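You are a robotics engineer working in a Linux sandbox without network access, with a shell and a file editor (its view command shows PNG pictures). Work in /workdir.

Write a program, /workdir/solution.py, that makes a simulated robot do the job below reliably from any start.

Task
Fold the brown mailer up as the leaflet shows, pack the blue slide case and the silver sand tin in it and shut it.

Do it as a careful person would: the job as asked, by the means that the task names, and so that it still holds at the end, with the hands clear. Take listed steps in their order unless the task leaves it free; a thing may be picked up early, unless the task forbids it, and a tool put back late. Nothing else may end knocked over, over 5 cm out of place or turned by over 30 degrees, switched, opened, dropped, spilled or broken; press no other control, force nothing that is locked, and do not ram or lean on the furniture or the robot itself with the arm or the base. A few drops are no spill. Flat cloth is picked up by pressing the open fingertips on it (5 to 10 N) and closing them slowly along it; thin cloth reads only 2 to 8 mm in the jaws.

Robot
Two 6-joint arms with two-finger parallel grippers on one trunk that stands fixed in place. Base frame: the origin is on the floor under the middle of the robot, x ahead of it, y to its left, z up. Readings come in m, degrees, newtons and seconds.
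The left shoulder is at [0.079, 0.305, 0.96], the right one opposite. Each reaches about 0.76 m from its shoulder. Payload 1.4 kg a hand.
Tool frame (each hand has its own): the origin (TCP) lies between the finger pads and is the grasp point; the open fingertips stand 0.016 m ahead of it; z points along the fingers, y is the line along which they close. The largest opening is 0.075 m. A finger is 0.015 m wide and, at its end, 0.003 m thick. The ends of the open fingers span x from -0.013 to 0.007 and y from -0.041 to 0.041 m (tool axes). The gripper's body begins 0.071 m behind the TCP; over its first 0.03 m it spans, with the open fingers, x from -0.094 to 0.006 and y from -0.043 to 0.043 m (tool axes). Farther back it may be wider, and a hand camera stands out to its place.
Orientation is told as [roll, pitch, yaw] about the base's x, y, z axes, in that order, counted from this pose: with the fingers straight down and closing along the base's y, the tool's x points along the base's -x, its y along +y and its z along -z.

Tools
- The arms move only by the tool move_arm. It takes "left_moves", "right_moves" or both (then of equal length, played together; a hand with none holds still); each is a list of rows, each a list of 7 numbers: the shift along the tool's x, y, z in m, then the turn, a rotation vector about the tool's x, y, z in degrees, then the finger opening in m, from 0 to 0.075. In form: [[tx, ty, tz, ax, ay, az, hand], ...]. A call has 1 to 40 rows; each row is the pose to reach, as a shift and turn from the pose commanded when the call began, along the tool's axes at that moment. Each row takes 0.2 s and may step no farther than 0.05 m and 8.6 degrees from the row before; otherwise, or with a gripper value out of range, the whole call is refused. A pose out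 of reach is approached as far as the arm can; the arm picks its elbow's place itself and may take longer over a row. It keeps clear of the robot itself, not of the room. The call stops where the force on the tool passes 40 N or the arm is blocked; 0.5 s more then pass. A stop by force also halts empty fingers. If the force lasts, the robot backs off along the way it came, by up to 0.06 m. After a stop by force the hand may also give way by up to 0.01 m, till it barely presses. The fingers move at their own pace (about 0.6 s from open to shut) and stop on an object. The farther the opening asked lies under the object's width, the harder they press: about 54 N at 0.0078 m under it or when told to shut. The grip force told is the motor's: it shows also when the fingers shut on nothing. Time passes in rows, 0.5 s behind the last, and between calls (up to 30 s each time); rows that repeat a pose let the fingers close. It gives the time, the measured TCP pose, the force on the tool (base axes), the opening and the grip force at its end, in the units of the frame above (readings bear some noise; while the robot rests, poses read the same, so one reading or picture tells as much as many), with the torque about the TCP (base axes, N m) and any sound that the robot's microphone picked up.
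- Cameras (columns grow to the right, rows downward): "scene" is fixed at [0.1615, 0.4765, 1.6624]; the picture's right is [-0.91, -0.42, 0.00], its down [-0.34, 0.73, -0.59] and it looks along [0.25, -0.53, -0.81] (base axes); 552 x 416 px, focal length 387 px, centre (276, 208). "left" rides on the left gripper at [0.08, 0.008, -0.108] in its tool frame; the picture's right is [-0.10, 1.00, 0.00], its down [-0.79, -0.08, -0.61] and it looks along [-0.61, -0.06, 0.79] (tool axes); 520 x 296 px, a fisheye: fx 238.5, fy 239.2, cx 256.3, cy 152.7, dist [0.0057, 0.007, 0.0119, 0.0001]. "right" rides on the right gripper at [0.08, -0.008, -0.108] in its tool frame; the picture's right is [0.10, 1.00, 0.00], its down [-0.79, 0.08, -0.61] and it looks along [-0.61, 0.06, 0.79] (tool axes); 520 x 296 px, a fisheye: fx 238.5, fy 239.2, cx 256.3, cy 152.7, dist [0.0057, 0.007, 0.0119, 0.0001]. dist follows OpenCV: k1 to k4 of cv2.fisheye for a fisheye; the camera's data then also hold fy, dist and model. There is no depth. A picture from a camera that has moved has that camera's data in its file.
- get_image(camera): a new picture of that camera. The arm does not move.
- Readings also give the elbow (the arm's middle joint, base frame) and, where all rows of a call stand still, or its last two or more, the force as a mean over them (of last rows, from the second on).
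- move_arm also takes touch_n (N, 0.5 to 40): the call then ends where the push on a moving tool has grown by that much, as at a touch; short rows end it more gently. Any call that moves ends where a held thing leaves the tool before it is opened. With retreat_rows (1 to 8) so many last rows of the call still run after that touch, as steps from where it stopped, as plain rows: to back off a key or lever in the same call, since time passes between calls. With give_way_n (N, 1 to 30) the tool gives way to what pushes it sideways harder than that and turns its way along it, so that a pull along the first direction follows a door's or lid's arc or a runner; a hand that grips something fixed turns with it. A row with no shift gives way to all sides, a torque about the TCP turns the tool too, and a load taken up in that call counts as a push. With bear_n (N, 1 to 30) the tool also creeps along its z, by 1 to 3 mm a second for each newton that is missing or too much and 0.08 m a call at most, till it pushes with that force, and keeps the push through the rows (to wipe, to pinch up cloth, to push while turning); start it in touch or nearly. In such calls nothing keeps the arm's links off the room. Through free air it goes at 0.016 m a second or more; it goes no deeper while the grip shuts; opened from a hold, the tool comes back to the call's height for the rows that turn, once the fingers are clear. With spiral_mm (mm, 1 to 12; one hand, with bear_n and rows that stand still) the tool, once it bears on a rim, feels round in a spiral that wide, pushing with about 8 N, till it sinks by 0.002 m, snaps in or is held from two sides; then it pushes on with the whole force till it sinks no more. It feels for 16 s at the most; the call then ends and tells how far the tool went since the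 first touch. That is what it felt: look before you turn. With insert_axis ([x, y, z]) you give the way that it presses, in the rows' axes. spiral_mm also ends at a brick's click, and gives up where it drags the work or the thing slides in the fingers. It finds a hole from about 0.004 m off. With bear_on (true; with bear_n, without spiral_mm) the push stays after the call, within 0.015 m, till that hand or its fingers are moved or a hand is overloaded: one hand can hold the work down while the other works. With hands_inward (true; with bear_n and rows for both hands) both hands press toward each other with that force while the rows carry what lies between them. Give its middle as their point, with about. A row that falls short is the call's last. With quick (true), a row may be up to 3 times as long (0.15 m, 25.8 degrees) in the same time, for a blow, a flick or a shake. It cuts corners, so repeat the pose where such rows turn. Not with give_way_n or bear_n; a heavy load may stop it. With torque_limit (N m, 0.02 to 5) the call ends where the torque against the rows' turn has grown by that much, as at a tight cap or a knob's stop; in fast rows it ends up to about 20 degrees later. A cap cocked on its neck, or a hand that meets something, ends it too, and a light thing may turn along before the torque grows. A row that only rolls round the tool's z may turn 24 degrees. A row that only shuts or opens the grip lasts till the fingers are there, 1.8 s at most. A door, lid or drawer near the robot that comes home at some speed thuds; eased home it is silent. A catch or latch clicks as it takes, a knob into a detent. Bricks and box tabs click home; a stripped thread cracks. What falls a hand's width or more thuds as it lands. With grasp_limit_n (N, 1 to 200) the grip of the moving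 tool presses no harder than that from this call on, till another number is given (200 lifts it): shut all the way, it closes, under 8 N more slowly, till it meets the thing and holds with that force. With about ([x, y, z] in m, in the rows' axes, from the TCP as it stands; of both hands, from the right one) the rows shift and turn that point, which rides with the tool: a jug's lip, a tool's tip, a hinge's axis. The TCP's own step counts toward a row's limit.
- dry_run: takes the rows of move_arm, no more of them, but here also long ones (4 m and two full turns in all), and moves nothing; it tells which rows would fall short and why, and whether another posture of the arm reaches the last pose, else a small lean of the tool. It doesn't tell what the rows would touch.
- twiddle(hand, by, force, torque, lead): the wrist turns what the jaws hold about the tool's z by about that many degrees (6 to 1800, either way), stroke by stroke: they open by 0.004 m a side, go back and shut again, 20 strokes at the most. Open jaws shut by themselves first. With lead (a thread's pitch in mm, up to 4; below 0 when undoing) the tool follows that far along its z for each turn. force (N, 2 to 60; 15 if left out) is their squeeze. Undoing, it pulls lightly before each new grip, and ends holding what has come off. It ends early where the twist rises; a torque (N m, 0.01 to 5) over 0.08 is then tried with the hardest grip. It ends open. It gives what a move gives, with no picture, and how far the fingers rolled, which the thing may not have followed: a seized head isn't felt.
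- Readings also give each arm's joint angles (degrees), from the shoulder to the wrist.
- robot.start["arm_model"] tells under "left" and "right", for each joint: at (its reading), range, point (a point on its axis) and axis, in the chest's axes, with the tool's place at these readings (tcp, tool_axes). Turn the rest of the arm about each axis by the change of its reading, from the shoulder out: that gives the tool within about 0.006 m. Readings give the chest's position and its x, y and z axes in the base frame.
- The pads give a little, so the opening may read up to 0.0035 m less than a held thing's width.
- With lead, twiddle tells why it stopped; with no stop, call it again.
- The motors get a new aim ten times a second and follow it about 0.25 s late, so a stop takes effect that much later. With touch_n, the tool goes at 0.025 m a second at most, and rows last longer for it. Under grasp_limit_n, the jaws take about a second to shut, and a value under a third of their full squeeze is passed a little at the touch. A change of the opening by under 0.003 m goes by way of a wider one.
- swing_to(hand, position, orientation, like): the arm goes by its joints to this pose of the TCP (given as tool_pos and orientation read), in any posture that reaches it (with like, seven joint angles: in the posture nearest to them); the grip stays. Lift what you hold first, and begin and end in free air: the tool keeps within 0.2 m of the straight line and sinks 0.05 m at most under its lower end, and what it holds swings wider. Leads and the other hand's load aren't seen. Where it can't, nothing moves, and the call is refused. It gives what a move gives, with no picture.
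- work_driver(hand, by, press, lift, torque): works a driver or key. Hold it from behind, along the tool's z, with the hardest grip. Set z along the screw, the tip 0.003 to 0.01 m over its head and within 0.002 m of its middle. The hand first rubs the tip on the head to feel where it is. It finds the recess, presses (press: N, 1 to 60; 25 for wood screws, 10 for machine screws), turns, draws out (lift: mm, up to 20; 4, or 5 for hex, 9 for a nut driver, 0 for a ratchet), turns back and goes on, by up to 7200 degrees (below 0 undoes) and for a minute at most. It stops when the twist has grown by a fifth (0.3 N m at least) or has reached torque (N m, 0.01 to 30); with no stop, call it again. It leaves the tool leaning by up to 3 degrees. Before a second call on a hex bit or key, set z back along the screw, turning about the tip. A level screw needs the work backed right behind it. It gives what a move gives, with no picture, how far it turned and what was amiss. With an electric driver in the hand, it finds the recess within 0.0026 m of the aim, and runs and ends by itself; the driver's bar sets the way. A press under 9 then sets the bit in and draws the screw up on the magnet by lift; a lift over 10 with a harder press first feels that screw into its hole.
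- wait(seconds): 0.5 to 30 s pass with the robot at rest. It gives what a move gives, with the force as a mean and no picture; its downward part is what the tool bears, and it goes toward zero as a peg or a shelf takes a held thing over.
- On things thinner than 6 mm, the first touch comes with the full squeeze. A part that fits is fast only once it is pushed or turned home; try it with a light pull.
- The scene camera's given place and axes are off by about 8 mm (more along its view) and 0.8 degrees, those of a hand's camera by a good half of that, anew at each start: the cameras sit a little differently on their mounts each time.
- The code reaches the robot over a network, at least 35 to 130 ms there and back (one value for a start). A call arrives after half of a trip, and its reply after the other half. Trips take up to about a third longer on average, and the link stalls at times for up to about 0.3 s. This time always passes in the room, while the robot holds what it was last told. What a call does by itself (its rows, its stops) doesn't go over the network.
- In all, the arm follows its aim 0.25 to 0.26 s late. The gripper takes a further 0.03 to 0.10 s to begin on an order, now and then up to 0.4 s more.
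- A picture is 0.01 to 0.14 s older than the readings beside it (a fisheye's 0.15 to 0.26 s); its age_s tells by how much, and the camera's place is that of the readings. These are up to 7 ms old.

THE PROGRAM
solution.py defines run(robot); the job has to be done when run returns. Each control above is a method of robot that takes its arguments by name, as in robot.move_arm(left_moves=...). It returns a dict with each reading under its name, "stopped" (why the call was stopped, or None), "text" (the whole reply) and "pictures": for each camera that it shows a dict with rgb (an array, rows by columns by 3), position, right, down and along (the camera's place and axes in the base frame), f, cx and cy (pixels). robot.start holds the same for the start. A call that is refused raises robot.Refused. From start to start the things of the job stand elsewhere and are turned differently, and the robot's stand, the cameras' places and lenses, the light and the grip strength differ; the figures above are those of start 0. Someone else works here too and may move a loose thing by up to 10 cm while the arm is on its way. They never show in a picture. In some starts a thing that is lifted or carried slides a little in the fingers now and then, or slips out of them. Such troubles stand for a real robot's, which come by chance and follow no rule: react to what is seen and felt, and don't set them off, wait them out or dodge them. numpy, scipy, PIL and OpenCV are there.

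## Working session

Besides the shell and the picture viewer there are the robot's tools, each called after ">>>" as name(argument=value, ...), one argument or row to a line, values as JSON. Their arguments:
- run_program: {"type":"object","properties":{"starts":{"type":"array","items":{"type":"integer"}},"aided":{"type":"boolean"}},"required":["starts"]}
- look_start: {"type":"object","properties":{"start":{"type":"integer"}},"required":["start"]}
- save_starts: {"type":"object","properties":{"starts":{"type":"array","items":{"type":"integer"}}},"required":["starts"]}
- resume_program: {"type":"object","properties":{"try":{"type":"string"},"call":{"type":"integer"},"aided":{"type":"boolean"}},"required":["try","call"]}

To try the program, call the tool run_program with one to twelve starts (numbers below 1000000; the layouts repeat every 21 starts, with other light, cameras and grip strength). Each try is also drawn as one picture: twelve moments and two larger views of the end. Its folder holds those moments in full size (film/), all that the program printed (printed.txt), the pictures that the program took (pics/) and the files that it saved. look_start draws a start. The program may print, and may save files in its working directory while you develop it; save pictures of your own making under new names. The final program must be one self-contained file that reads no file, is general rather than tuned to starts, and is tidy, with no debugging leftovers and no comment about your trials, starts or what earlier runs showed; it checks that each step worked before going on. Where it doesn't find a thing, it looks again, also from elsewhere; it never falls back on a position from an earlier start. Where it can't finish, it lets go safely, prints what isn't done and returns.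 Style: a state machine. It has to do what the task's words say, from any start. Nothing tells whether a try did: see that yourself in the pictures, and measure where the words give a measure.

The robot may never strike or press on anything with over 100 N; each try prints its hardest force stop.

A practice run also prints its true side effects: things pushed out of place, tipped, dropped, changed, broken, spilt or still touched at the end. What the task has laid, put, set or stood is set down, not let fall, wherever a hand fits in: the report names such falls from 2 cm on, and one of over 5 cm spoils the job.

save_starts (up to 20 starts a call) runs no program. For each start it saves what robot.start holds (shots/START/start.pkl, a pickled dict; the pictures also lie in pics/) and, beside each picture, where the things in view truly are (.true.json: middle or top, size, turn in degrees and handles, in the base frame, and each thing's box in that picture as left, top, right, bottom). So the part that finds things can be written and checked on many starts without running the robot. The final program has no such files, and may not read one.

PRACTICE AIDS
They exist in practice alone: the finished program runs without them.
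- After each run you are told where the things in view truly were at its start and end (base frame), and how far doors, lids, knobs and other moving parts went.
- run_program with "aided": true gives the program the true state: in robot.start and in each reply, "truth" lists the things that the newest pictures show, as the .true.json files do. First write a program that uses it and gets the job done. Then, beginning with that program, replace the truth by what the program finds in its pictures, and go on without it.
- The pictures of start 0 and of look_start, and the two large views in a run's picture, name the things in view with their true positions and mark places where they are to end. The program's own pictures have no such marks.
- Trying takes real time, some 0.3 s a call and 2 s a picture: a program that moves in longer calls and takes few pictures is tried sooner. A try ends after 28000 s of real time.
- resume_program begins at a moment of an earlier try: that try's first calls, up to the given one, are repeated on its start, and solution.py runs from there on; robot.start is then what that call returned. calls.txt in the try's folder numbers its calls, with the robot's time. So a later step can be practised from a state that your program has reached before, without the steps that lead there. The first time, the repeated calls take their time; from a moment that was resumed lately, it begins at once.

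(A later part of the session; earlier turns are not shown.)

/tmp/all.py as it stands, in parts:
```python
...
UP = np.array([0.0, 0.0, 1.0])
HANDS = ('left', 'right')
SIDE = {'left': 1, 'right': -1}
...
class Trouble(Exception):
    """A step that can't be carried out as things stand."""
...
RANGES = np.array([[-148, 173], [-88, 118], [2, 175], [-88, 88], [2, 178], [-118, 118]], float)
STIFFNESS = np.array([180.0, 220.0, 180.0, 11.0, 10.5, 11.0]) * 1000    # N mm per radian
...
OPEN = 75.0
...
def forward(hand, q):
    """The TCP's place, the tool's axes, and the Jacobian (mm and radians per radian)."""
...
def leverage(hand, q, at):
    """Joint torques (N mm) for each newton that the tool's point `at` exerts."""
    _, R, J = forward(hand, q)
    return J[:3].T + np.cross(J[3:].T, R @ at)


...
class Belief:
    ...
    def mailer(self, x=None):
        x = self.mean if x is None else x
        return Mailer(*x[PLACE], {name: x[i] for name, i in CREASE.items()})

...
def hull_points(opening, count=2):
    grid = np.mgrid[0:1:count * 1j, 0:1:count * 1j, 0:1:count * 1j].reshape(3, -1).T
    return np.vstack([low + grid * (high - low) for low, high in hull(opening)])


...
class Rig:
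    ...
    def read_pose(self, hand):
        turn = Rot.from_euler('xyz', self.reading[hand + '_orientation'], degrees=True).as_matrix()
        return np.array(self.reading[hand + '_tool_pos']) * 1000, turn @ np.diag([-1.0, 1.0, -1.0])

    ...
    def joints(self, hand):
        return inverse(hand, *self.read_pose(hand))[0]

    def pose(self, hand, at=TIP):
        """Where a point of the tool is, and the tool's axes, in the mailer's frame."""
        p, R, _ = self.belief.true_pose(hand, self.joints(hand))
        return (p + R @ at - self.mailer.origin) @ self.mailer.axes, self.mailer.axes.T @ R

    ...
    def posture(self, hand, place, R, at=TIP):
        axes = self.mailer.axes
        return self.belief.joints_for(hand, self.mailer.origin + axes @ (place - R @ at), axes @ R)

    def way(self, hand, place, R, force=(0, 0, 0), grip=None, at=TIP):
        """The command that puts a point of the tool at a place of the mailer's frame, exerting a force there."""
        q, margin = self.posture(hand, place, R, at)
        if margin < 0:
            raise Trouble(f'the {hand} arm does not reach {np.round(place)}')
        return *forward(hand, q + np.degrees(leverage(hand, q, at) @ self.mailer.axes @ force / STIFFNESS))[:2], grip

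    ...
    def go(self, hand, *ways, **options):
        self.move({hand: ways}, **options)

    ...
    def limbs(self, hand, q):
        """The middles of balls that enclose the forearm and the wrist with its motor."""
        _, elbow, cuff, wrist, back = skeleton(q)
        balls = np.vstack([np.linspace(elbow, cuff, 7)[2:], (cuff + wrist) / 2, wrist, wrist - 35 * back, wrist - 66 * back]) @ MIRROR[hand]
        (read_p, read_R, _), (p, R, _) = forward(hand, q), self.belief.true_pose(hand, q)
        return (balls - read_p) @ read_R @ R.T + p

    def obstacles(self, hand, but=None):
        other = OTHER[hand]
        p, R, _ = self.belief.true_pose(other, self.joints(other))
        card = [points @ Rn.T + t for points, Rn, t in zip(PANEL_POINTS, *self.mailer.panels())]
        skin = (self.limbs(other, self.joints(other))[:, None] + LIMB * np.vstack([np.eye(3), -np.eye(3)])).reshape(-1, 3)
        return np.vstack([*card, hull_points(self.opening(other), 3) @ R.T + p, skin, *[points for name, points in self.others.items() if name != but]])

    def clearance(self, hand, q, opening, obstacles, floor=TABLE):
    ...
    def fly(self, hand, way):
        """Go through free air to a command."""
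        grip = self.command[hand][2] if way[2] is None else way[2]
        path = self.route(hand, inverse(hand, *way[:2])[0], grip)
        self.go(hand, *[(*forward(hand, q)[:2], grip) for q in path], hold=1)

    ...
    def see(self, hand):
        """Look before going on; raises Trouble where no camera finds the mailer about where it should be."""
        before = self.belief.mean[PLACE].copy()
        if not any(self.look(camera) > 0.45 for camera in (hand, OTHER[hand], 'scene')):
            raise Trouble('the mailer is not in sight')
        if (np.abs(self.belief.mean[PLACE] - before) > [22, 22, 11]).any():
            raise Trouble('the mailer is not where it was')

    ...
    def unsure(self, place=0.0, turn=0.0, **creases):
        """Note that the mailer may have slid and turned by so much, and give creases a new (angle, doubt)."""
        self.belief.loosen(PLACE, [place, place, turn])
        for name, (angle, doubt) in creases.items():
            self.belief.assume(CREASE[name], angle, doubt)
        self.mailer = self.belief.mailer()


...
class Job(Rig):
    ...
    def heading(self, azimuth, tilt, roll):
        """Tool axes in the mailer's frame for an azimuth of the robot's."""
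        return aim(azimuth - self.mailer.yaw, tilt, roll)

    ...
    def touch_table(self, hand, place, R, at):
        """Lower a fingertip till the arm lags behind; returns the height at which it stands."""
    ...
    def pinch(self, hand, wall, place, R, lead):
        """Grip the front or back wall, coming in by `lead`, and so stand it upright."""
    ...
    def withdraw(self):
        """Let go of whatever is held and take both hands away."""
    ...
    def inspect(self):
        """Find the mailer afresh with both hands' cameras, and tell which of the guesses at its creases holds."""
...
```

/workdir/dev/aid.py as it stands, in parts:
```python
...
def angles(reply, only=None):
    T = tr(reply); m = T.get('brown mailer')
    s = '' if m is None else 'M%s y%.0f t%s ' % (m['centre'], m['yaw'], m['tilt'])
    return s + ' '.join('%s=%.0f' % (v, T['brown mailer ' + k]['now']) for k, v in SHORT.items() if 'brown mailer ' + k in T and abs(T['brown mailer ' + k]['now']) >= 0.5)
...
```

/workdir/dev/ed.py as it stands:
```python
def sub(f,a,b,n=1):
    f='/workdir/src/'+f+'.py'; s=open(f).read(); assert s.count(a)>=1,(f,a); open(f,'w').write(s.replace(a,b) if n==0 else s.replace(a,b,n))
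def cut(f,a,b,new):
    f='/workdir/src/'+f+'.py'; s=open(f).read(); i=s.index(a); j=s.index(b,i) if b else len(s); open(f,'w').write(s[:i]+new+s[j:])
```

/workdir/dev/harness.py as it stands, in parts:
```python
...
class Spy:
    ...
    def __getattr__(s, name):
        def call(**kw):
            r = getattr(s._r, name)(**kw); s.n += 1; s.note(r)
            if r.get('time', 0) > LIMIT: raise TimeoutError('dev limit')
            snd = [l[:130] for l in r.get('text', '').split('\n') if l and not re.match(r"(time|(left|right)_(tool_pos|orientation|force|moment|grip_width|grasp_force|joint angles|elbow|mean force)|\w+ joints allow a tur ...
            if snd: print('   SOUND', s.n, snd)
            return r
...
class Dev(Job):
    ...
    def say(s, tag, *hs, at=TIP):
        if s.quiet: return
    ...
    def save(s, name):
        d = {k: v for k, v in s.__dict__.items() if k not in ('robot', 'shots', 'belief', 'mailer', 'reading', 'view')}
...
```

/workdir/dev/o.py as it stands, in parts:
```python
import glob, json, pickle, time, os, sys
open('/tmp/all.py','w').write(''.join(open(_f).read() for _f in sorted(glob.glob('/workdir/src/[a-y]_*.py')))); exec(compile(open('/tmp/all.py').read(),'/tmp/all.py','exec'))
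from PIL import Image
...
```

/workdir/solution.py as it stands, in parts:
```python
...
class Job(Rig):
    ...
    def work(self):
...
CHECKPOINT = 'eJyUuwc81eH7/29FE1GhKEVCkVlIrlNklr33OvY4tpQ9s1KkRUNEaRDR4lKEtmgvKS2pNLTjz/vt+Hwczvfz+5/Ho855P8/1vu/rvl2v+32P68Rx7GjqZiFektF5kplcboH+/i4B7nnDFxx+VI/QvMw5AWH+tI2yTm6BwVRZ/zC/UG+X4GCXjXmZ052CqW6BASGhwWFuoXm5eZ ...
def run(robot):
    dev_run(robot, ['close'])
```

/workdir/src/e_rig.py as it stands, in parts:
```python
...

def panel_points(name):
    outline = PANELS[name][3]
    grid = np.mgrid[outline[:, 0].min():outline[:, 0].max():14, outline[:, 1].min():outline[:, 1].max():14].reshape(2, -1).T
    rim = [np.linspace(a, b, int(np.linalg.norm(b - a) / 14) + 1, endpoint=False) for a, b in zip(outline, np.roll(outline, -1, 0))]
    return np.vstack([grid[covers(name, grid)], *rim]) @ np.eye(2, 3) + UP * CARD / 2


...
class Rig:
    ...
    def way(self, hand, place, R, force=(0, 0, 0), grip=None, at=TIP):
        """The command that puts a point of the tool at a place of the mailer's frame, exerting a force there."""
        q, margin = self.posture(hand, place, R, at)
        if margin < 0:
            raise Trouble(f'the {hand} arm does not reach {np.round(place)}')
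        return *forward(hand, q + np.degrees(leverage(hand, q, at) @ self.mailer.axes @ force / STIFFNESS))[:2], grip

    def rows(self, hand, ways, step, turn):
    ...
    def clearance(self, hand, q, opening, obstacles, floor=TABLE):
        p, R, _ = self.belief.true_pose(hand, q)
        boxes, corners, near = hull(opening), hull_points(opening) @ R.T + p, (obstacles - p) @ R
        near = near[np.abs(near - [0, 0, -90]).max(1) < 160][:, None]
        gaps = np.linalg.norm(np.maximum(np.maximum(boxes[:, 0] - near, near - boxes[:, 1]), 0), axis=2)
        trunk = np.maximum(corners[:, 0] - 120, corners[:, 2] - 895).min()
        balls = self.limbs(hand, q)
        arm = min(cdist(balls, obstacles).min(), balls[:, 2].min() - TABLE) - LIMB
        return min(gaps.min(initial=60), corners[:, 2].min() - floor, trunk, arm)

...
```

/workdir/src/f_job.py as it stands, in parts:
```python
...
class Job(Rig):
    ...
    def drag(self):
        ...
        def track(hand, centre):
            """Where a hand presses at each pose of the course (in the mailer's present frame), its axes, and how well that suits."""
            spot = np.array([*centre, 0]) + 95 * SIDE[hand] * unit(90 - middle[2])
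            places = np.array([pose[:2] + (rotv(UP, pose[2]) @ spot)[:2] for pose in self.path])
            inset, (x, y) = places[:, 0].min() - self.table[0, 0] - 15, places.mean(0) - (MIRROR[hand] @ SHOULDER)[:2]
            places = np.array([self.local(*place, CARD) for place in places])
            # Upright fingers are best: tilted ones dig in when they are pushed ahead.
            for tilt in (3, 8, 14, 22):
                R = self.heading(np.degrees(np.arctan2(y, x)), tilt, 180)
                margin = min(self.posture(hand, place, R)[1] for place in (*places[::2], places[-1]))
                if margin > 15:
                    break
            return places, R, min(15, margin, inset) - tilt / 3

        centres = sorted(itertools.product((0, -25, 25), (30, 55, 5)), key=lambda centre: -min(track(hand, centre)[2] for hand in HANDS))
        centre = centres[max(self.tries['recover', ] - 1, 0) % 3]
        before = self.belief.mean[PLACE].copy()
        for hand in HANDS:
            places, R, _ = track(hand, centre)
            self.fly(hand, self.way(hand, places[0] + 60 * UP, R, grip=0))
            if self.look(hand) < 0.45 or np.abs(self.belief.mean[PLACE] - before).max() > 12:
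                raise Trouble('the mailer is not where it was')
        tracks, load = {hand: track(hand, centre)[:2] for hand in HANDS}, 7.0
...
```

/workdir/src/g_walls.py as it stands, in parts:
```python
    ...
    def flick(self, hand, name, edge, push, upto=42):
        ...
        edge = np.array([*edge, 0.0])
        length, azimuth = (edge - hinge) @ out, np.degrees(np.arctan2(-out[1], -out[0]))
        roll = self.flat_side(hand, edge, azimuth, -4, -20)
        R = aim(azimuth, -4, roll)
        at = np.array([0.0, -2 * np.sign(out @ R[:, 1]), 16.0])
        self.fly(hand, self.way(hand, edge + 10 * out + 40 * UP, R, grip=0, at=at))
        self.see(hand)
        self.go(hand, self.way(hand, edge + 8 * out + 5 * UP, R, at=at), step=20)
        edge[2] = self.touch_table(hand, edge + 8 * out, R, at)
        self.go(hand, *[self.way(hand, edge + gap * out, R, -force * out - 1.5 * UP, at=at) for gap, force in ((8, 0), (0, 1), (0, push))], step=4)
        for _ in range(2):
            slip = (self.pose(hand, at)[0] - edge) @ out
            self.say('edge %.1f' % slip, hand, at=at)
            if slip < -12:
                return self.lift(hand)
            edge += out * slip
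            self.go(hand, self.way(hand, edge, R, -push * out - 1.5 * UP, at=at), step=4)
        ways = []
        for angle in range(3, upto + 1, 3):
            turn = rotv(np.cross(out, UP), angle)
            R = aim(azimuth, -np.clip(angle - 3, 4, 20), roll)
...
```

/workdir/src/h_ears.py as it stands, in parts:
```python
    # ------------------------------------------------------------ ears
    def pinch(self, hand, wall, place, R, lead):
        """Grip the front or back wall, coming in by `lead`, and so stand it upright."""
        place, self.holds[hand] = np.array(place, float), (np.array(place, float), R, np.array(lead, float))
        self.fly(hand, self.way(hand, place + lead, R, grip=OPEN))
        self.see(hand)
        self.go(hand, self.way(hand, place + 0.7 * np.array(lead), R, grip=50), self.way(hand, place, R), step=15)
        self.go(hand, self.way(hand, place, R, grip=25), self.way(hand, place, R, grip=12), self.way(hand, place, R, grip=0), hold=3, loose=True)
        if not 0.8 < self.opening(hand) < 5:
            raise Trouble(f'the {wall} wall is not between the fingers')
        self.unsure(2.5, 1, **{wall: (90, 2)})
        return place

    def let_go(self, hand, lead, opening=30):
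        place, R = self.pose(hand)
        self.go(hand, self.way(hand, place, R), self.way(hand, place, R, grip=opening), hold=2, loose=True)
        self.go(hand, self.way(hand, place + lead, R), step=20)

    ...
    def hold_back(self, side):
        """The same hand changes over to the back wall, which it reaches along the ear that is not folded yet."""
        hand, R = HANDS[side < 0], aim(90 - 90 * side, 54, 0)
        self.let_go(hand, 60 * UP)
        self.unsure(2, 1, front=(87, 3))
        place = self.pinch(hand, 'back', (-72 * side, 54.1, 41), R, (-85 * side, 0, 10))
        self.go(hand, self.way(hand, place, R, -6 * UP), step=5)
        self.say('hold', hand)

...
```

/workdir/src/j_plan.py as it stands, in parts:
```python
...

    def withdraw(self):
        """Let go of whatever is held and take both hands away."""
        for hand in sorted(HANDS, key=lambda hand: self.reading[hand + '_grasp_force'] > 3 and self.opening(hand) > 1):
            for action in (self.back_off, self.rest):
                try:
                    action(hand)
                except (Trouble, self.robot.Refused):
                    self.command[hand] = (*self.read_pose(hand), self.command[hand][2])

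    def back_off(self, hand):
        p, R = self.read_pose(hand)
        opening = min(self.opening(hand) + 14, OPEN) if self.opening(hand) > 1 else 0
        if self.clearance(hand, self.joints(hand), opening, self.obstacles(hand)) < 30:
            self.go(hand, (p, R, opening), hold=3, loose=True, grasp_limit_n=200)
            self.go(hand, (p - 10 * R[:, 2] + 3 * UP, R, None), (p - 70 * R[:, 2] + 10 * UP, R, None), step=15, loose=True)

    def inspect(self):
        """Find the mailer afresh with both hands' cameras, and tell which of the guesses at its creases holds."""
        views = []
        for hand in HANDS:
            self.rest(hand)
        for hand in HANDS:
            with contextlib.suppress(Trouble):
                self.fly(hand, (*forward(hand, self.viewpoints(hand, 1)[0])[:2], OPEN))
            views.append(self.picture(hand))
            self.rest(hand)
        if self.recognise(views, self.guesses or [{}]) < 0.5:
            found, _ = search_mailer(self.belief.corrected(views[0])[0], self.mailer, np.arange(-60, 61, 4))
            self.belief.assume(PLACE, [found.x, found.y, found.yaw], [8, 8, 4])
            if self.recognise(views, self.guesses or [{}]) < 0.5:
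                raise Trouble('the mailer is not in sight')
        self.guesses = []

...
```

View /workdir/pics/a.png

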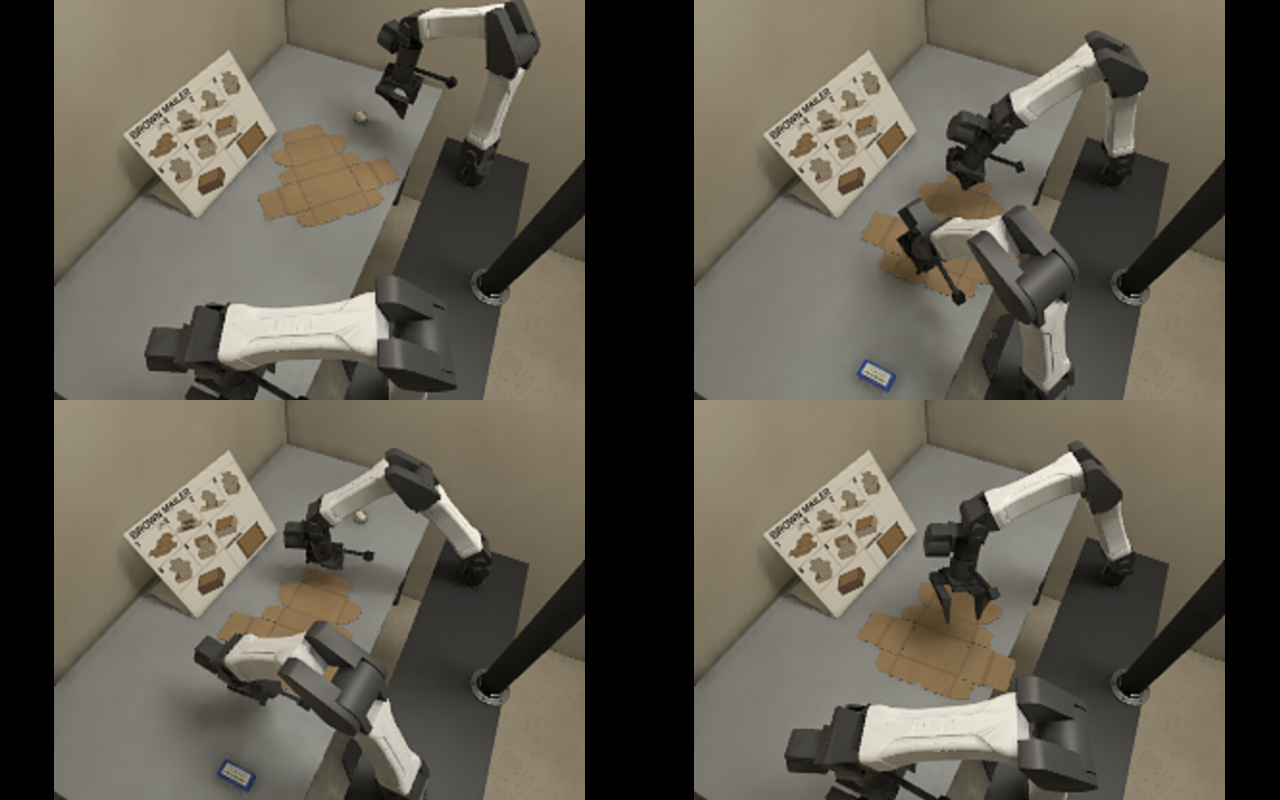

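```bash
cd /workdir; grep -v SOUND runs/058_start4/log.txt | grep -n -B22 -A14 "not between" | cut -c1-230; echo; grep -v SOUND runs/058_start9/log.txt | sed -n '11,40p' | cut -c1-260
```

```text
117-218 lift L[-21.5  17.7 133. ] F[ 2.8 -4.6  0.4] w0.0 R[-34.5 -18.5  20. ] F[ 0.4  4.6 -8.2] w0.0 | box err 3 -0 -0.5 back=102 lid=8
118-219 back L[-28.3  97.5  33.9] F[ 4.8 -7.4  1.3] w0.0 R[-34.4 -18.3  19.9] F[ 0.4  4.2 -8. ] w0.0 | box err 3 -0 -0.5 front=153 back=44 lid=1 fe-=-47 fe+=-47
119-220 bend L[-28.1  78.9  43. ] F[ 4.5 -6.9  1.6] w0.0 R[-34.4 -18.3  19.8] F[ 0.4  4.1 -8. ] w0.0 | box err 3 -0 -0.5 back=65
120-221 bend L[-27.9  43.4  46.1] F[ 3.6 -6.6 -1.6] w0.0 R[-34.4 -18.3  19.6] F[ 0.4  4.1 -7.9] w0.0 | box err 3 -0 -0.5 back=107
121-222 bend L[-28.2  35.4  42.5] F[ 2.7 -5.2 -2.3] w0.0 R[-34.4 -18.3  19.6] F[ 0.4  4.1 -7.9] w0.0 | box err 3 -0 -0.5 back=118
122-224 held L[-28.   20.2  31.5] F[ 2.1 -4.2 -4.8] w0.0 R[-33.8 -27.4  32.2] F[ 0.3  1.5 -0.7] w0.0 | box err 3 3 -0.5 front=137 back=138 lid=-2 fe-=-26 be-=-5 fe+=-26 be+=-5
123-228 look right 0.97 box err 3 4 0.0 front=92(-4~2) back=80(+0~2) lid=-0(+0~2) fe-=-26(+10~6) be-=-1(+1~0) fe+=-26(+11~8) be+=-1(+1~0)
124-229 look left 0.89 box err 4 2 -0.2 front=92(-5~2) fe-=-26(+10~6) fe+=-26(+11~8)
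125-CHECKPOINT 229turn_box call 229 t=456 cpu=34 wall=775
126-232 look right 0.79 box err 4 2 -0.2 front=92(-4~1) fe-=-26(+9~4)
127-235 turned R[-29.4 -59.   36.9] F[1.  0.6 3.1] w2.5 | box err -3 9 -0.5 back=78
128-238 look right 0.87 box err -1 4 0.1 fe-=-26(+8~4)
129-CHECKPOINT 239build_side_1 call 239 t=483 cpu=35 wall=813
130-241 look left 0.74 box err -0 4 -0.1 fe-=-26(+8~4)
131-245 hold L[-44.6 -66.8  41.8] F[  4.5   1.9 -16. ] w2.6 | box err -7 20 1.0 TILT 1 z1 front=94 back=75
132-247 look right 0.72 box err 1 4 0.3 fe-=-26(+8~4)
133-248 swept R[54.  39.9 20.6] F[-1.4  0.9 -0.1] w0.2 | box err 1 4 0.3 back=70 be+=152
134-250 look right 0.81 box err 1 4 0.5 fe-=-26(+8~4) be+=83(-0~1)
135-252 look right 0.87 box err 0 3 0.5 fe-=-26(+8~4)
136-253 swept R[ 56.6 -35.3  14.2] F[-1.9 -0.8  0.2] w0.2 | box err 4 1 -0.5 fe+=158
137-255 look right 0.79 box err 1 3 0.3 fe-=-26(+8~4) fe+=127(-45~4)
138-259 look left 0.69 box err -1 4 0.8 fe-=-26(+8~3) fe+=87(-5~4)
139:261 TROUBLE the back wall is not between the fingers | box err -56 23 4.8 front=92
140:build_side: the back wall is not between the fingers
141-CHECKPOINT 275build_side_1 call 275 t=579 cpu=46 wall=971
142-277 look left 0.70 box err 12 4 0.4 fe-=-26(+6~2)
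143-281 hold L[-41.7 -64.3  42.4] F[  3.9   1.7 -15.2] w2.6 | box err 8 15 1.0 
144-285 look left 0.67 box err 11 4 1.0 front=92(-5~2) fe-=-26(+6~2)
145:287 TROUBLE the back wall is not between the fingers | box err -88 55 7.0 back=76
146:build_side: the back wall is not between the fingers
147-CHECKPOINT 299turn_box call 299 t=648 cpu=58 wall=1046
148-301 TROUBLE the robot stopped: left hand out of reach, approached as far as the arm can | box err -112 69 -42.0 back=85 lid=2
149-turn_box: the robot stopped: left hand out of reach, approached as far as the arm can
150-CHECKPOINT 311turn_box call 311 t=696 cpu=63 wall=1099
151-312 TROUBLE the left arm does not reach [ 30. -54. 104.] | box err -28 -65 -154.0 back=77
152-turn_box: the left arm does not reach [ 30. -54. 104.]
153-call 319 Traceback (most recent call last):
154-  File "solution.py", line 1899, in dev_run
155-    f, *args = name.split(':'); getattr(j, f)(*[eval(a) for a in args]); name = name.replace(':', '').replace("'", '')
156-                                ~~~~~~~~~~~~~^^^^^^^^^^^^^^^^^^^^^^^^^^
157-  File "solution.py", line 1822, in work
158-    getattr(self, state[0])(*state[1:])
159-    ~~~~~~~~~~~~~~~~~~~~~~~^^^^^^^^^^^^
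160-  File "solution.py", line 1815, in recover

CHECKPOINT 27lay_out call 27 t=71 cpu=7 wall=103
29 look left 0.85 box err -3 7 0.4 
31 look right 0.88 box err -3 7 0.4 
32 pressed L[ 51.4 110.5   3.3] F[ -0.2  -0.8 -10.4] w0.0 R[-54.3 -48.4   2.8] F[  0.7  -0.4 -10.7] w0.1 | box err -3 7 0.4 
33 drag [-4.3, -5.7, 19.9] [8.8, 1.6, 11.8] L[ 58.4 116.5   1.1] F[ 5.1  3.3 -6.3] w0.0 R[-61.  -32.2   0.9] F[-6.7  7.2 -1.1] w0.1 | box err -2 3 2.4 
34 drag [-0.1, -5.5, 18.3] [9.1, 1.8, 12.0] L[ 63.4 127.2   1.1] F[ 4.2  4.7 -5.6] w0.0 R[-79.3   2.4   1.6] F[-8.   8.4  2.2] w0.1 | box err 4 -13 8.4 
35 drag [-2.4, -5.1, 11.4] [5.8, 0.6, 12.7] L[ 72.  122.1   5. ] F[ 3.6 -1.9 -9.7] w0.0 R[-97.5  41.3   0.3] F[-5.7  6.7 -1.1] w0.1 | box err 9 -24 16.4 
36 drag [-6.6, 1.0, 11.1] [7.8, -1.1, 11.8] L[ 78.4 111.7   5.3] F[ 1.3 -3.5 -7.7] w0.0 R[-104.7   66.3    0.8] F[-5.4  7.6  1.6] w0.1 | box err 18 -33 27.4 
37 TROUBLE the robot stopped: right hand out of reach, approached as far as the arm can | box err 23 -34 31.4 
lay_out: the robot stopped: right hand out of reach, approached as far as the arm can
CHECKPOINT 51lay_out call 51 t=129 cpu=9 wall=230
53 look right 0.01 box err -191 -149 41.4 TILT 18 z67 back=-2(+2~0) lid=-2(+2~0) o-=2(-2~0) o+=2(-2~0) top+=2(-2~0)
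56 look scene 0.04 box err -192 -148 41.4 TILT 18 z67 top-=2(-2~0)
58 look left 0.00 box err -192 -148 41.4 TILT 18 z67 
60 look right 0.01 box err -192 -148 41.4 TILT 18 z67 
62 look left 0.10 box err -192 -148 41.4 TILT 18 z67 
64 look right 0.01 box err -192 -148 41.4 TILT 18 z67 
66 look left 0.00 box err -192 -147 41.4 TILT 18 z66 
68 look right 0.03 box err -192 -147 41.4 TILT 18 z66 
70 look left 0.00 box err -193 -147 41.4 TILT 18 z66 
72 look right 0.01 box err -193 -146 41.4 TILT 17 z65 
72 TROUBLE the silver sand tin is not in sight | box err -193 -146 41.4 TILT 17 z65 
lay_out: the silver sand tin is not in sight
call 76 Traceback (most recent call last):
  File "solution.py", line 1899, in dev_run
    f, *args = name.split(':'); getattr(j, f)(*[eval(a) for a in args]); name = name.replace(':', '').replace("'", '')
                                ~~~~~~~~~~~~~^^^^^^^^^^^^^^^^^^^^^^^^^^
  File "solution.py", line 1822, in work
    getattr(self, state[0])(*state[1:])
    ~~~~~~~~~~~~~~~~~~~~~~~^^^^^^^^^^^^
```

```bash
cd /workdir; sed -n '33,56p' runs/058_start9/calls.txt | tr '\n' ';'; ls runs/058_start9/film runs/058_start9/pics | tr '\n' ' ' | sed 's/[0-9a-z_]*.json//g'; python3 -c "
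from PIL import Image
import glob
fs=sorted(glob.glob('/workdir/runs/058_start9/film/*.png'))
ims=[Image.open(f).convert('RGB').crop((54,0,586,400)) for f in fs[3:9]]
w,h=ims[0].size
W=Image.new('RGB',(3*w,2*h))
for i,m in enumerate(ims): W.paste(m,(i%3*w,i//3*h))
W.thumbnail((1300,1300)); W.save('/workdir/pics/a.png')"; grep SOUND runs/058_start9/log.txt | head
```

```text
33 85.1 s move_arm;34 86.3 s move_arm;35 87.5 s move_arm;36 88.7 s move_arm;37 89.6 s move_arm;38 91.0 s move_arm;39 92.8 s move_arm;40 96.0 s move_arm;41 97.4 s move_arm;42 98.2 s move_arm;43 99.0 s move_arm;44 100.0 s move_arm;45 104.9 s move_arm;46 112.1 s move_arm;47 112.2 s get_image;48 118.6 s move_arm;49 123.9 s move_arm;50 124.0 s get_image;51 129.0 s move_arm;52 131.7 s move_arm;53 131.8 s get_image;54 133.2 s move_arm;55 135.4 s move_arm;56 135.4 s get_image;runs/058_start9/film: 00_0s.png 01_7s.png 02_24s.png 03_44s.png 04_60s.png 05_78s.png 06_90s.png 07_105s.png 08_119s.png 09_146s.png 10_171s.png 11_190s.png  runs/058_start9/pics:  000_left.png  000_right.png  000_scene.png  006_scene.png  009_left.png  011_left.png  014_left.png  016_left.png  019_left.png  024_right.png  026_right.png  029_right.png  032_right.png  034_right.png  039_left.png  041_right.png  062_left.png  066_right.png  070_right.png  073_scene.png  075_left.png  077_right.png  080_left.png  082_right.png  085_left.png  087_right.png  090_left.png  092_right.png    SOUND 37 ["right hand out of reach, approached as far as the arm can: row 2 (row 2: the arm would meet the robot's body; short by 0.008 m and"]
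   SOUND 42 ["right hand out of reach, approached as far as the arm can: row 1 (row 1: the arm would meet the robot's body; short by 0.012 m and"]
   SOUND 43 ['stops so far: 1, the hardest at 40 N', 'stopped in row 2 (right hand): the force on the tool passed its limit at 40 N (the readings are from after the stop); the commande']
   SOUND 44 ['stops so far: 1, the hardest at 40 N']
   SOUND 45 ['stops so far: 1, the hardest at 40 N']
   SOUND 46 ['stops so far: 1, the hardest at 40 N']
   SOUND 48 ['stops so far: 1, the hardest at 40 N']
   SOUND 49 ['stops so far: 1, the hardest at 40 N']
   SOUND 51 ['stops so far: 1, the hardest at 40 N']
   SOUND 52 ['stops so far: 1, the hardest at 40 N']
```

View /workdir/pics/a.png

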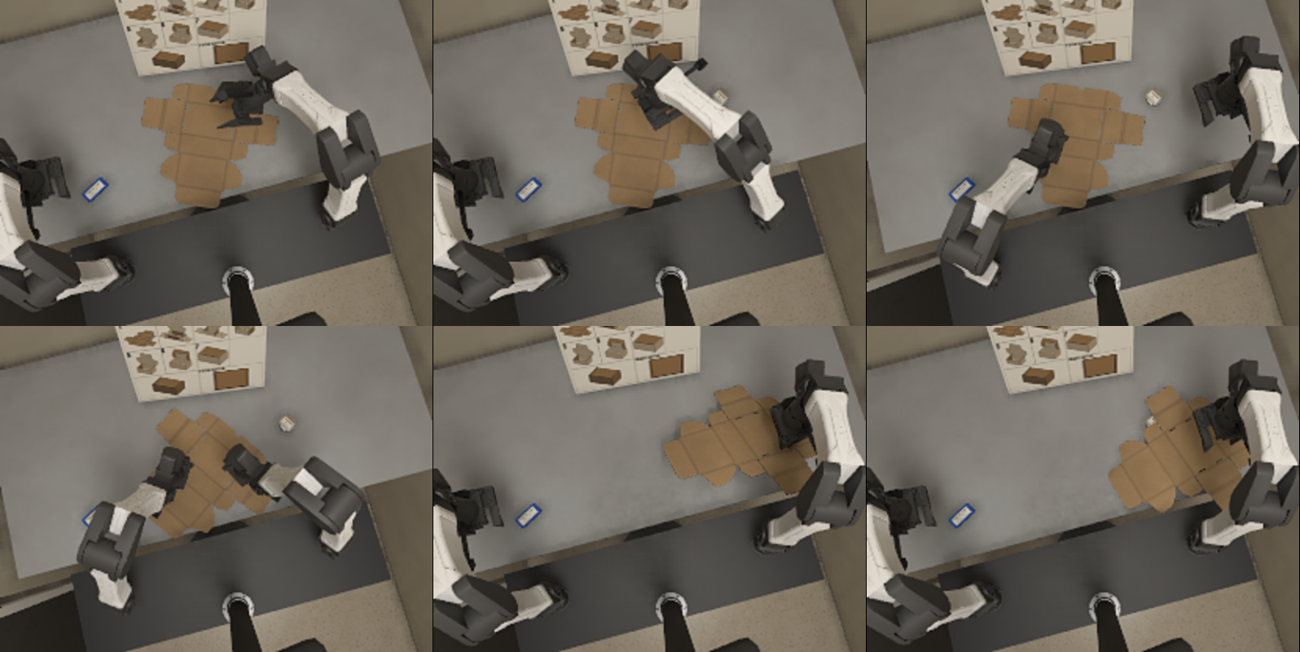

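```bash
cd /workdir; cat > /tmp/e.py <<'E'
exec(open('/workdir/dev/ed.py').read())
sub('e_rig',"""        return *forward(hand, q + np.degrees(leverage(hand, q, at) @ self.mailer.axes @ force / STIFFNESS))[:2], grip
""","""        q = q + np.degrees(leverage(hand, q, at) @ self.mailer.axes @ force / STIFFNESS)
        return *forward(hand, np.clip(q, *RANGES.T))[:2], grip
""")
sub('e_rig',"""        trunk = np.maximum(corners[:, 0] - 120, corners[:, 2] - 895).min()
        balls = self.limbs(hand, q)
""","""        balls = self.limbs(hand, q)
""")
sub('e_rig',"corners[:, 2].min() - floor, trunk, arm)","corners[:, 2].min() - floor, off_trunk(hand, q, opening), arm)")
sub('e_rig',"""def panel_points(name):""",'''def off_trunk(hand, q, opening):
    """How far a hand stays from the slab that the arms stand on."""
    p, R, _ = forward(hand, q)
    corners = hull_points(opening) @ R.T + p
    return np.maximum(corners[:, 0] - 120, corners[:, 2] - 895).min()


def panel_points(name):''')
cut('f_job',"            # Upright fingers are best","        centres = sorted",'''            # Upright fingers are best: tilted ones dig in when they are pushed ahead.
            options = []
            for tilt, roll in itertools.product((3, 8, 14, 22), (0, 45, 90)):
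                R = self.heading(np.degrees(np.arctan2(y, x)), tilt, 180 - SIDE[hand] * roll)
                postures = [self.posture(hand, place, R) for place in (*places[::3], places[-1])]
                margin = min(15, inset, *[min(margin, off_trunk(hand, q, 0) - 35) for q, margin in postures])
                options.append((places, R, margin - tilt / 3 - roll / 90))
                if margin == 15:
                    break
            return max(options, key=lambda option: option[2])

''')
cut('j_plan',"    def withdraw(self):","    def inspect(self):",'''    def withdraw(self):
        """Let go of whatever is held and take both hands away."""
        hands = sorted(HANDS, key=lambda hand: self.reading[hand + '_grasp_force'] > 3 and self.opening(hand) > 1)
        for action, hand in itertools.product((self.back_off, self.rest), hands):
            with contextlib.suppress(Trouble, self.robot.Refused):
                action(hand)

    def back_off(self, hand):
        """Take the fingers off the card: steep ones straight up, slanting ones back along their length."""
        p, R = self.read_pose(hand)
        opening = min(self.opening(hand) + 14, OPEN) if self.opening(hand) > 1 else 0
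        if self.clearance(hand, self.joints(hand), opening, self.obstacles(hand)) > 30:
            return
        self.go(hand, (p, R, opening), hold=3, loose=True, grasp_limit_n=200)
        for away in (UP, 0.15 * UP - R[:, 2])[::1 if R[2, 2] < -0.74 else -1]:
            with contextlib.suppress(Trouble):
                return self.go(hand, (p + 10 * away, R, None), (p + 70 * away, R, None), step=15, loose=True)

''')
cut('h_ears',"    def pinch(self","    def let_go",'''    def pinch(self, hand, wall, place, R, lead, opening=50):
        """Grip the front or back wall, coming in by `lead`, and so stand it upright."""
        place, lead = np.array(place, float), np.array(lead, float)

        def aside():
            return np.array([0, np.sign(place[1]) * 60 / np.tan(np.radians(self.mailer.angles[wall])), 0])

        self.fly(hand, self.way(hand, place + aside() + lead, R, grip=OPEN))
        self.see(hand)
        self.go(hand, self.way(hand, place + aside() + 0.7 * lead, R, grip=opening), self.way(hand, place + aside(), R), step=15)
        self.go(hand, *[self.way(hand, place + k * aside(), R, grip=w) for k, w in ((0.7, 45), (0.3, 25), (0, 12), (0, 0))], hold=3, loose=True)
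        self.say('pinched', hand)
        if not 0.8 < self.opening(hand) < 5:
            raise Trouble(f'the {wall} wall is not between the fingers')
        place[2] = self.pose(hand)[0][2]
        self.unsure(2.5, 1, **{wall: (90, 2)})
        self.holds[hand] = place, R, lead
        return place

''')
sub('h_ears',"R, (-85 * side, 0, 10))","R, (-85 * side, 0, 10), OPEN)")
sub('g_walls',"""        edge[2] = self.touch_table(hand, edge + 8 * out, R, at)
""","""        self.say('low %s' % self.reading[hand + '_force'], hand, at=at)
        edge[2] = self.touch_table(hand, edge + 8 * out, R, at)
        self.say('table %s %s' % (self.reading[hand + '_force'], self.reading[hand + '_moment']), hand, at=at)
""")
sub('g_walls',"self.say('edge %.1f' % slip, hand, at=at)","self.say('edge %.1f %s %s' % (slip, self.reading[hand + '_force'], self.reading[hand + '_moment']), hand, at=at)")
s=open('dev/harness.py').read()
s=s.replace("if l and not re.match(","if l and 'stops so far' not in l and not re.match(")
open('dev/harness.py','w').write(s)
E
python3 /tmp/e.py; nproc; (for r in 'range(0,5)' 'range(5,10)' 'range(10,15)' 'range(15,20)'; do timeout 500 python3 dev/dryall.py "$r" '[1]' > /tmp/d_$(echo $r | tr -dc 0-9).txt 2>&1 & done; wait); cat /tmp/d_*.txt | cut -c1-250
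```

```text
2
0 100 [ 440.   50. -180.] b(l,14,20) s(r,-27,32) b(l,0,32) |
1 101 [368.  50. 180.] s(r,78,20) s(r,-16,32) b(l,76,32) |
2 102 [ 404.   50. -180.] b(l,-87,0) s(r,-12,32) b(l,0,32) |
3 103 [ 384.   50. -180.] b(l,-104,0) s(r,33,0) s(r,-22,32) b(l,0,32) |
4 104 [440. -50.   0.] b(l,-36,0) s(r,-21,32) b(l,0,32) |
10 110 [432. -50.   0.] b(l,76,0) s(r,-2,32) b(l,0,32) |
11 111 [440. -50.   0.] b(l,63,0) s(r,-9,32) b(l,0,32) |
12 112 [404.  50. 180.] s(r,10,0) s(r,-16,32) b(l,80,32) |
13 113 [420. -50.   0.] b(l,17,0) s(r,-9,0) s(r,-19,32) b(l,0,32) |
14 114 [440. -50.   0.] b(l,-6,0) s(r,7,20) s(r,-16,32) b(l,0,32) |
15 115 [ 440.   50. -180.] b(l,-19,32) s(r,-7,32) b(l,0,32) |
16 116 [440. -50.   0.] s(r,18,0) s(r,-16,32) b(l,34,32) |
17 117 [312. -50.   0.] b(l,-23,20) s(r,-46,32) b(l,0,32) |
18 118 [ 424.   50. -180.] b(l,7,0) s(r,-10,0) s(r,-16,32) b(l,0,32) |
19 119 [352. -50.   0.] s(r,6,0) s(r,-16,32) b(l,-66,32) |
5 105 [440. -50.   0.] b(l,-35,20) s(r,-14,32) b(l,0,32) |
6 106 [440.  50. 180.] s(r,-10,32) b(l,46,32) |
7 107 [432.  50. 180.] b(l,64,0) s(r,4,0) s(r,-16,32) b(l,0,32) |
8 108 [440. -50.   0.] b- draw b(l,-70,20) s- draw s(r,12,32) s(r,-14,32) b(l,0,32) |
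9 109 [344. -50.   0.] s(r,-1,32) b(l,-61,32) |
```

```bash
cd /workdir; cat > final <<'E'
#!/usr/bin/env python3
"""builds the final solution.py (no dev lines)"""
import glob, re, sys
src = ''.join(open(f).read() for f in sorted(glob.glob('/workdir/src/[a-y]_*.py')))
src = ''.join(l for l in src.splitlines(True) if not re.match(r'\s*self\.(say|save)\(', l))
src = src.rstrip('\n') + '\n\n\ndef run(robot):\n    Job(robot).work()\n'
src = re.sub(r'\n{3,}(    (def|#) )', r'\n\n\1', src)
src = re.sub(r'\n{4,}', '\n\n\n', src)
compile(src, 's', 'exec')
open(sys.argv[1] if len(sys.argv) > 1 else '/workdir/solution.py', 'w').write(src)
E
chmod +x final; ./final /tmp/final.py; wc -l /tmp/final.py; ./mk work; cp -r src dev/src_059
```

```text
1849 /tmp/final.py
```

>>> run_program(
  starts=[0,2,3,4,5,6,8,9,10,11,13,14],
  aided=true,
)

```text
start 0: the program ran to its end; ended at 813 s after 363 calls; force stops 1, the hardest at 40 N; side effects: none; picture: runs/059_start0/film.png
truly, at the start (base frame, m): brown mailer middle [0.432, -0.198, 0.741], turned -131.0 degrees; blue slide case middle [0.522, 0.141, 0.749], turned 14.0 degrees; brown mailer inside top [0.435, -0.2, 0.743], turned -131.0 degrees; silver sand tin middle [0.467, -0.516, 0.749], turned -34.0 degrees; brown mailer right inner wall middle [0.307, -0.34, 0.741], turned to 0.0 degrees (shut 90.0, open 0.0); brown mailer right wall top middle [0.33, -0.314, 0.741], turned to 0.0 degrees (shut 90.0, open 0.0); brown mailer right outer wall middle [0.353, -0.288, 0.741], turned to -0.0 degrees (shut 90.0, open 0.0); brown mailer right back ear middle [0.423, -0.335, 0.741], turned to 0.0 degrees (shut 90.0, open 0.0); brown mailer right front ear middle [0.297, -0.224, 0.741], turned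 to -0.0 degrees (shut 90.0, open 0.0)
truly, at the end (base frame, m): blue slide case middle [0.388, 0.019, 0.752], turned 0.0 degrees; brown mailer right wall top middle [0.388, -0.095, 0.805], turned to 82.6 degrees (shut 90.0, open 0.0); brown mailer right outer wall middle [0.388, -0.099, 0.773], turned to 89.6 degrees (shut 90.0, open 0.0); brown mailer left wall top middle [0.389, 0.075, 0.805], turned to 83.9 degrees (shut 90.0, open 0.0); brown mailer right inner wall middle [0.388, -0.092, 0.774], turned to 96.7 degrees (shut 90.0, open 0.0); brown mailer right lid wing middle [0.39, -0.085, 0.785], turned to 94.3 degrees (shut 90.0, open 0.0); brown mailer left outer wall middle [0.389, 0.078, 0.773], turned to 89.6 degrees (shut 90.0, open 0.0); brown mailer left inner wall middle [0.389, 0.071, 0.774], turned to 95.4 degrees (shut 90.0, open 0.0); brown mailer left lid wing middle [0.391, 0.066, 0.785], turned to 92.1 degrees (shut 90.0, open 0.0); brown mailer tuck flap middle [0.339, -0.01, 0.783], turned to 90.6 degrees (shut 90.0, open 0.0); brown mailer lid middle [0.392, -0.01, 0.808], turned to 88.5 degrees (shut 90.0, open 0.0); brown mailer front wall middle [0.334, -0.01, 0.773], turned to 89.6 degrees (shut 90.0, open 0.0)
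truly, parts that move: brown mailer right inner wall turns from 90 (shut) to 0 (open) degrees: 0 at the start, -0.1 to 110.3 on the way, 96.7 at the end; brown mailer right wall top turns from 90 (shut) to 0 (open) degrees: 0 at the start, -0.1 to 99.2 on the way, 82.6 at the end; brown mailer right outer wall turns from 90 (shut) to 0 (open) degrees: -0 at the start, -0 to 90.4 on the way, 89.6 at the end; brown mailer right back ear turns from 90 (shut) to 0 (open) degrees: 0 at the start, -4.2 to 152.8 on the way, 89.5 at the end; brown mailer right front ear turns from 90 (shut) to 0 (open) degrees: -0 at the start, -36.2 to 157.7 on the way, 89.5 at the end; brown mailer right lid wing turns from 90 (shut) to 0 (open) degrees: 0 at the start, 0 to 172 on the way, 94.3 at the end; brown mailer back wall turns from 90 (shut) to 0 (open) degrees: -0 at the start, -0.1 to 137.6 on the way, 88 at the end; brown mailer lid turns from 90 (shut) to 0 (open) degrees: -0 at the start, -7.4 to 88.5 on the way, 88.5 at the end
END 363 True {('lay_out',): 2, ('recover',): 2}

start 2: the program ran to its end; ended at 933 s after 449 calls; force stops 0; side effects: none; picture: runs/059_start2/film.png
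truly, at the start (base frame, m): brown mailer middle [0.392, -0.035, 0.741], turned -120.0 degrees; blue slide case middle [0.324, 0.267, 0.749], turned 93.0 degrees; brown mailer inside top [0.396, -0.037, 0.743], turned -120.0 degrees; silver sand tin middle [0.563, -0.414, 0.749], turned -33.0 degrees; brown mailer front wall middle [0.319, 0.008, 0.741], turned to 0.0 degrees (shut 90.0, open 0.0); brown mailer left front ear middle [0.374, 0.102, 0.741], turned to -0.0 degrees (shut 90.0, open 0.0); brown mailer right front ear middle [0.265, -0.087, 0.741], turned to -0.0 degrees (shut 90.0, open 0.0); brown mailer left outer wall middle [0.453, 0.069, 0.741], turned to -0.0 degrees (shut 90.0, open 0.0); brown mailer left wall top middle [0.47, 0.099, 0.741], turned to 0.0 degrees (shut 90.0, open 0.0); brown mailer left inner wall middle [0.487, 0.129, 0.741], turned to 0.0 degrees (shut 90.0, open 0.0); brown mailer right outer wall middle [0.332, -0.138, 0.741], turned to -0.0 degrees (shut 90.0, open 0.0); brown mailer right wall top middle [0.315, -0.169, 0.741], turned to 0.0 degrees (shut 90.0, open 0.0); brown mailer back wall middle [0.466, -0.078, 0.741], turned to -0.0 degrees (shut 90.0, open 0.0); brown mailer left back ear middle [0.52, 0.017, 0.741], turned to 0.0 degrees (shut 90.0, open 0.0); brown mailer right inner wall middle [0.298, -0.198, 0.741], turned to 0.0 degrees (shut 90.0, open 0.0); brown mailer right back ear middle [0.411, -0.171, 0.741], turned to 0.0 degrees (shut 90.0, open 0.0)
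truly, at the end (base frame, m): brown mailer middle [0.404, -0.002, 0.741], turned -91.0 degrees; blue slide case middle [0.414, 0.026, 0.752], turned 180.0 degrees; brown mailer right wall top middle [0.403, -0.087, 0.804], turned to 91.4 degrees (shut 90.0, open 0.0); brown mailer right lid wing middle [0.408, -0.078, 0.82], turned to 93.3 degrees (shut 90.0, open 0.0); brown mailer right outer wall middle [0.403, -0.09, 0.773], turned to 89.5 degrees (shut 90.0, open 0.0); brown mailer left lid wing middle [0.41, 0.075, 0.82], turned to 90.5 degrees (shut 90.0, open 0.0); brown mailer left outer wall middle [0.405, 0.087, 0.773], turned to 89.6 degrees (shut 90.0, open 0.0); brown mailer left inner wall middle [0.405, 0.079, 0.774], turned to 94.8 degrees (shut 90.0, open 0.0); brown mailer tuck flap middle [0.355, -0.001, 0.869], turned to 42.8 degrees (shut 90.0, open 0.0); brown mailer lid middle [0.424, -0.002, 0.837], turned to 56.5 degrees (shut 90.0, open 0.0); brown mailer front wall middle [0.35, -0.001, 0.773], turned to 90.1 degrees (shut 90.0, open 0.0)
truly, parts that move: brown mailer front wall turns from 90 (shut) to 0 (open) degrees: 0 at the start, 0 to 150.4 on the way, 90.1 at the end; brown mailer left front ear turns from 90 (shut) to 0 (open) degrees: -0 at the start, -36.4 to 154.2 on the way, 90 at the end; brown mailer right front ear turns from 90 (shut) to 0 (open) degrees: -0 at the start, -36.4 to 158.9 on the way, 89.5 at the end; brown mailer left outer wall turns from 90 (shut) to 0 (open) degrees: -0 at the start, -1.9 to 90.4 on the way, 89.6 at the end; brown mailer left wall top turns from 90 (shut) to 0 (open) degrees: 0 at the start, 0 to 92.9 on the way, 84.5 at the end; brown mailer left inner wall turns from 90 (shut) to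 0 (open) degrees: 0 at the start, 0 to 111.4 on the way, 94.8 at the end; brown mailer right outer wall turns from 90 (shut) to 0 (open) degrees: -0 at the start, -0 to 90.4 on the way, 89.5 at the end; brown mailer right wall top turns from 90 (shut) to 0 (open) degrees: 0 at the start, 0 to 99 on the way, 91.4 at the end
END 449 False {('lay_out',): 8, ('close',): 3}

start 3: the program ran to its end; ended at 552 s after 224 calls; force stops 0; side effects: none; picture: runs/059_start3/film.png
truly, at the start (base frame, m): brown mailer middle [0.31, -0.11, 0.741], turned -145.0 degrees; blue slide case middle [0.287, 0.149, 0.749], turned 76.0 degrees; brown mailer inside top [0.312, -0.114, 0.743], turned -145.0 degrees; silver sand tin middle [0.27, -0.341, 0.749], turned -35.0 degrees; brown mailer front wall middle [0.261, -0.041, 0.741], turned to 0.0 degrees (shut 90.0, open 0.0); brown mailer left front ear middle [0.351, 0.021, 0.741], turned to -0.0 degrees (shut 90.0, open 0.0); brown mailer right front ear middle [0.173, -0.104, 0.741], turned to -0.0 degrees (shut 90.0, open 0.0); brown mailer left outer wall middle [0.408, -0.041, 0.741], turned to -0.0 degrees (shut 90.0, open 0.0); brown mailer left wall top middle [0.437, -0.021, 0.741], turned to 0.0 degrees (shut 90.0, open 0.0); brown mailer right outer wall middle [0.212, -0.179, 0.741], turned to -0.0 degrees (shut 90.0, open 0.0); brown mailer right back ear middle [0.269, -0.242, 0.741], turned to 0.0 degrees (shut 90.0, open 0.0); brown mailer left inner wall middle [0.465, -0.002, 0.741], turned to 0.0 degrees (shut 90.0, open 0.0); brown mailer right lid wing middle [0.325, -0.307, 0.741], turned to 0.0 degrees (shut 90.0, open 0.0); brown mailer back wall middle [0.359, -0.18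, 0.741], turned to -0.0 degrees (shut 90.0, open 0.0); brown mailer left back ear middle [0.447, -0.117, 0.741], turned to 0.0 degrees (shut 90.0, open 0.0); brown mailer right wall top middle [0.183, -0.199, 0.741], turned to 0.0 degrees (shut 90.0, open 0.0)
truly, at the end (base frame, m): brown mailer middle [0.341, -0.012, 0.742], turned -164.0 degrees; blue slide case middle [0.4, 0.401, 0.749], turned -179.0 degrees; brown mailer inside top [0.343, -0.016, 0.743], turned -164.0 degrees; silver sand tin middle [0.407, -0.432, 0.749], turned -22.0 degrees; brown mailer tuck flap middle [0.411, -0.252, 0.742], turned to 0.0 degrees (shut 90.0, open 0.0); brown mailer right lid wing middle [0.292, -0.203, 0.742], turned to 0.3 degrees (shut 90.0, open 0.0); brown mailer lid middle [0.389, -0.175, 0.742], turned to 0.0 degrees (shut 90.0, open 0.0); brown mailer right back ear middle [0.26, -0.123, 0.742], turned to 0.4 degrees (shut 90.0, open 0.0); brown mailer left lid wing middle [0.485, -0.147, 0.742], turned to 0.5 degrees (shut 90.0, open 0.0); brown mailer back wall middle [0.365, -0.095, 0.742], turned to -0.0 degrees (shut 90.0, open 0.0); brown mailer left front ear middle [0.423, 0.099, 0.742], turned to 0.3 degrees (shut 90.0, open 0.0); brown mailer front wall middle [0.318, 0.069, 0.742], turned to 0.0 degrees (shut 90.0, open 0.0); brown mailer right wall top middle [0.193, -0.055, 0.742], turned to -0.0 degrees (shut 90.0, open 0.0); brown mailer right outer wall middle [0.226, -0.046, 0.742], turned to 0.0 degrees (shut 90.0, open 0.0); brown mailer right inner wall middle [0.16, -0.065, 0.742], turned to 0.0 degrees (shut 90.0, open 0.0); brown mailer left back ear middle [0.469, -0.063, 0.742], turned to 0.7 degrees (shut 90.0, open 0.0)
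truly, parts that move: brown mailer front wall turns from 90 (shut) to 0 (open) degrees: 0 at the start, 0 to 0.2 on the way, 0 at the end; brown mailer left front ear turns from 90 (shut) to 0 (open) degrees: -0 at the start, -0 to 0.3 on the way, 0.3 at the end; brown mailer right front ear turns from 90 (shut) to 0 (open) degrees: -0 at the start, -0 to 0.5 on the way, 0.5 at the end; brown mailer left outer wall turns from 90 (shut) to 0 (open) degrees: -0 at the start, -0 to 0.2 on the way, 0.1 at the end; brown mailer left wall top turns from 90 (shut) to 0 (open) degrees: 0 at the start, 0 to 0 on the way, 0 at the end; brown mailer right outer wall turns from 90 (shut) to 0 (open) degrees: -0 at the start, -0 to -0 on the way, 0 at the end; brown mailer right back ear turns from 90 (shut) to 0 (open) degrees: 0 at the start, 0 to 0.4 on the way, 0.4 at the end; brown mailer left inner wall turns from 90 (shut) to 0 (open) degrees: 0 at the start, 0 to 0 on the way, 0 at the end
END 224 False {('lay_out',): 8, ('recover',): 8}

start 4: the program ran to its end; ended at 318 s after 164 calls; force stops 0; side effects: none; picture: runs/059_start4/film.png
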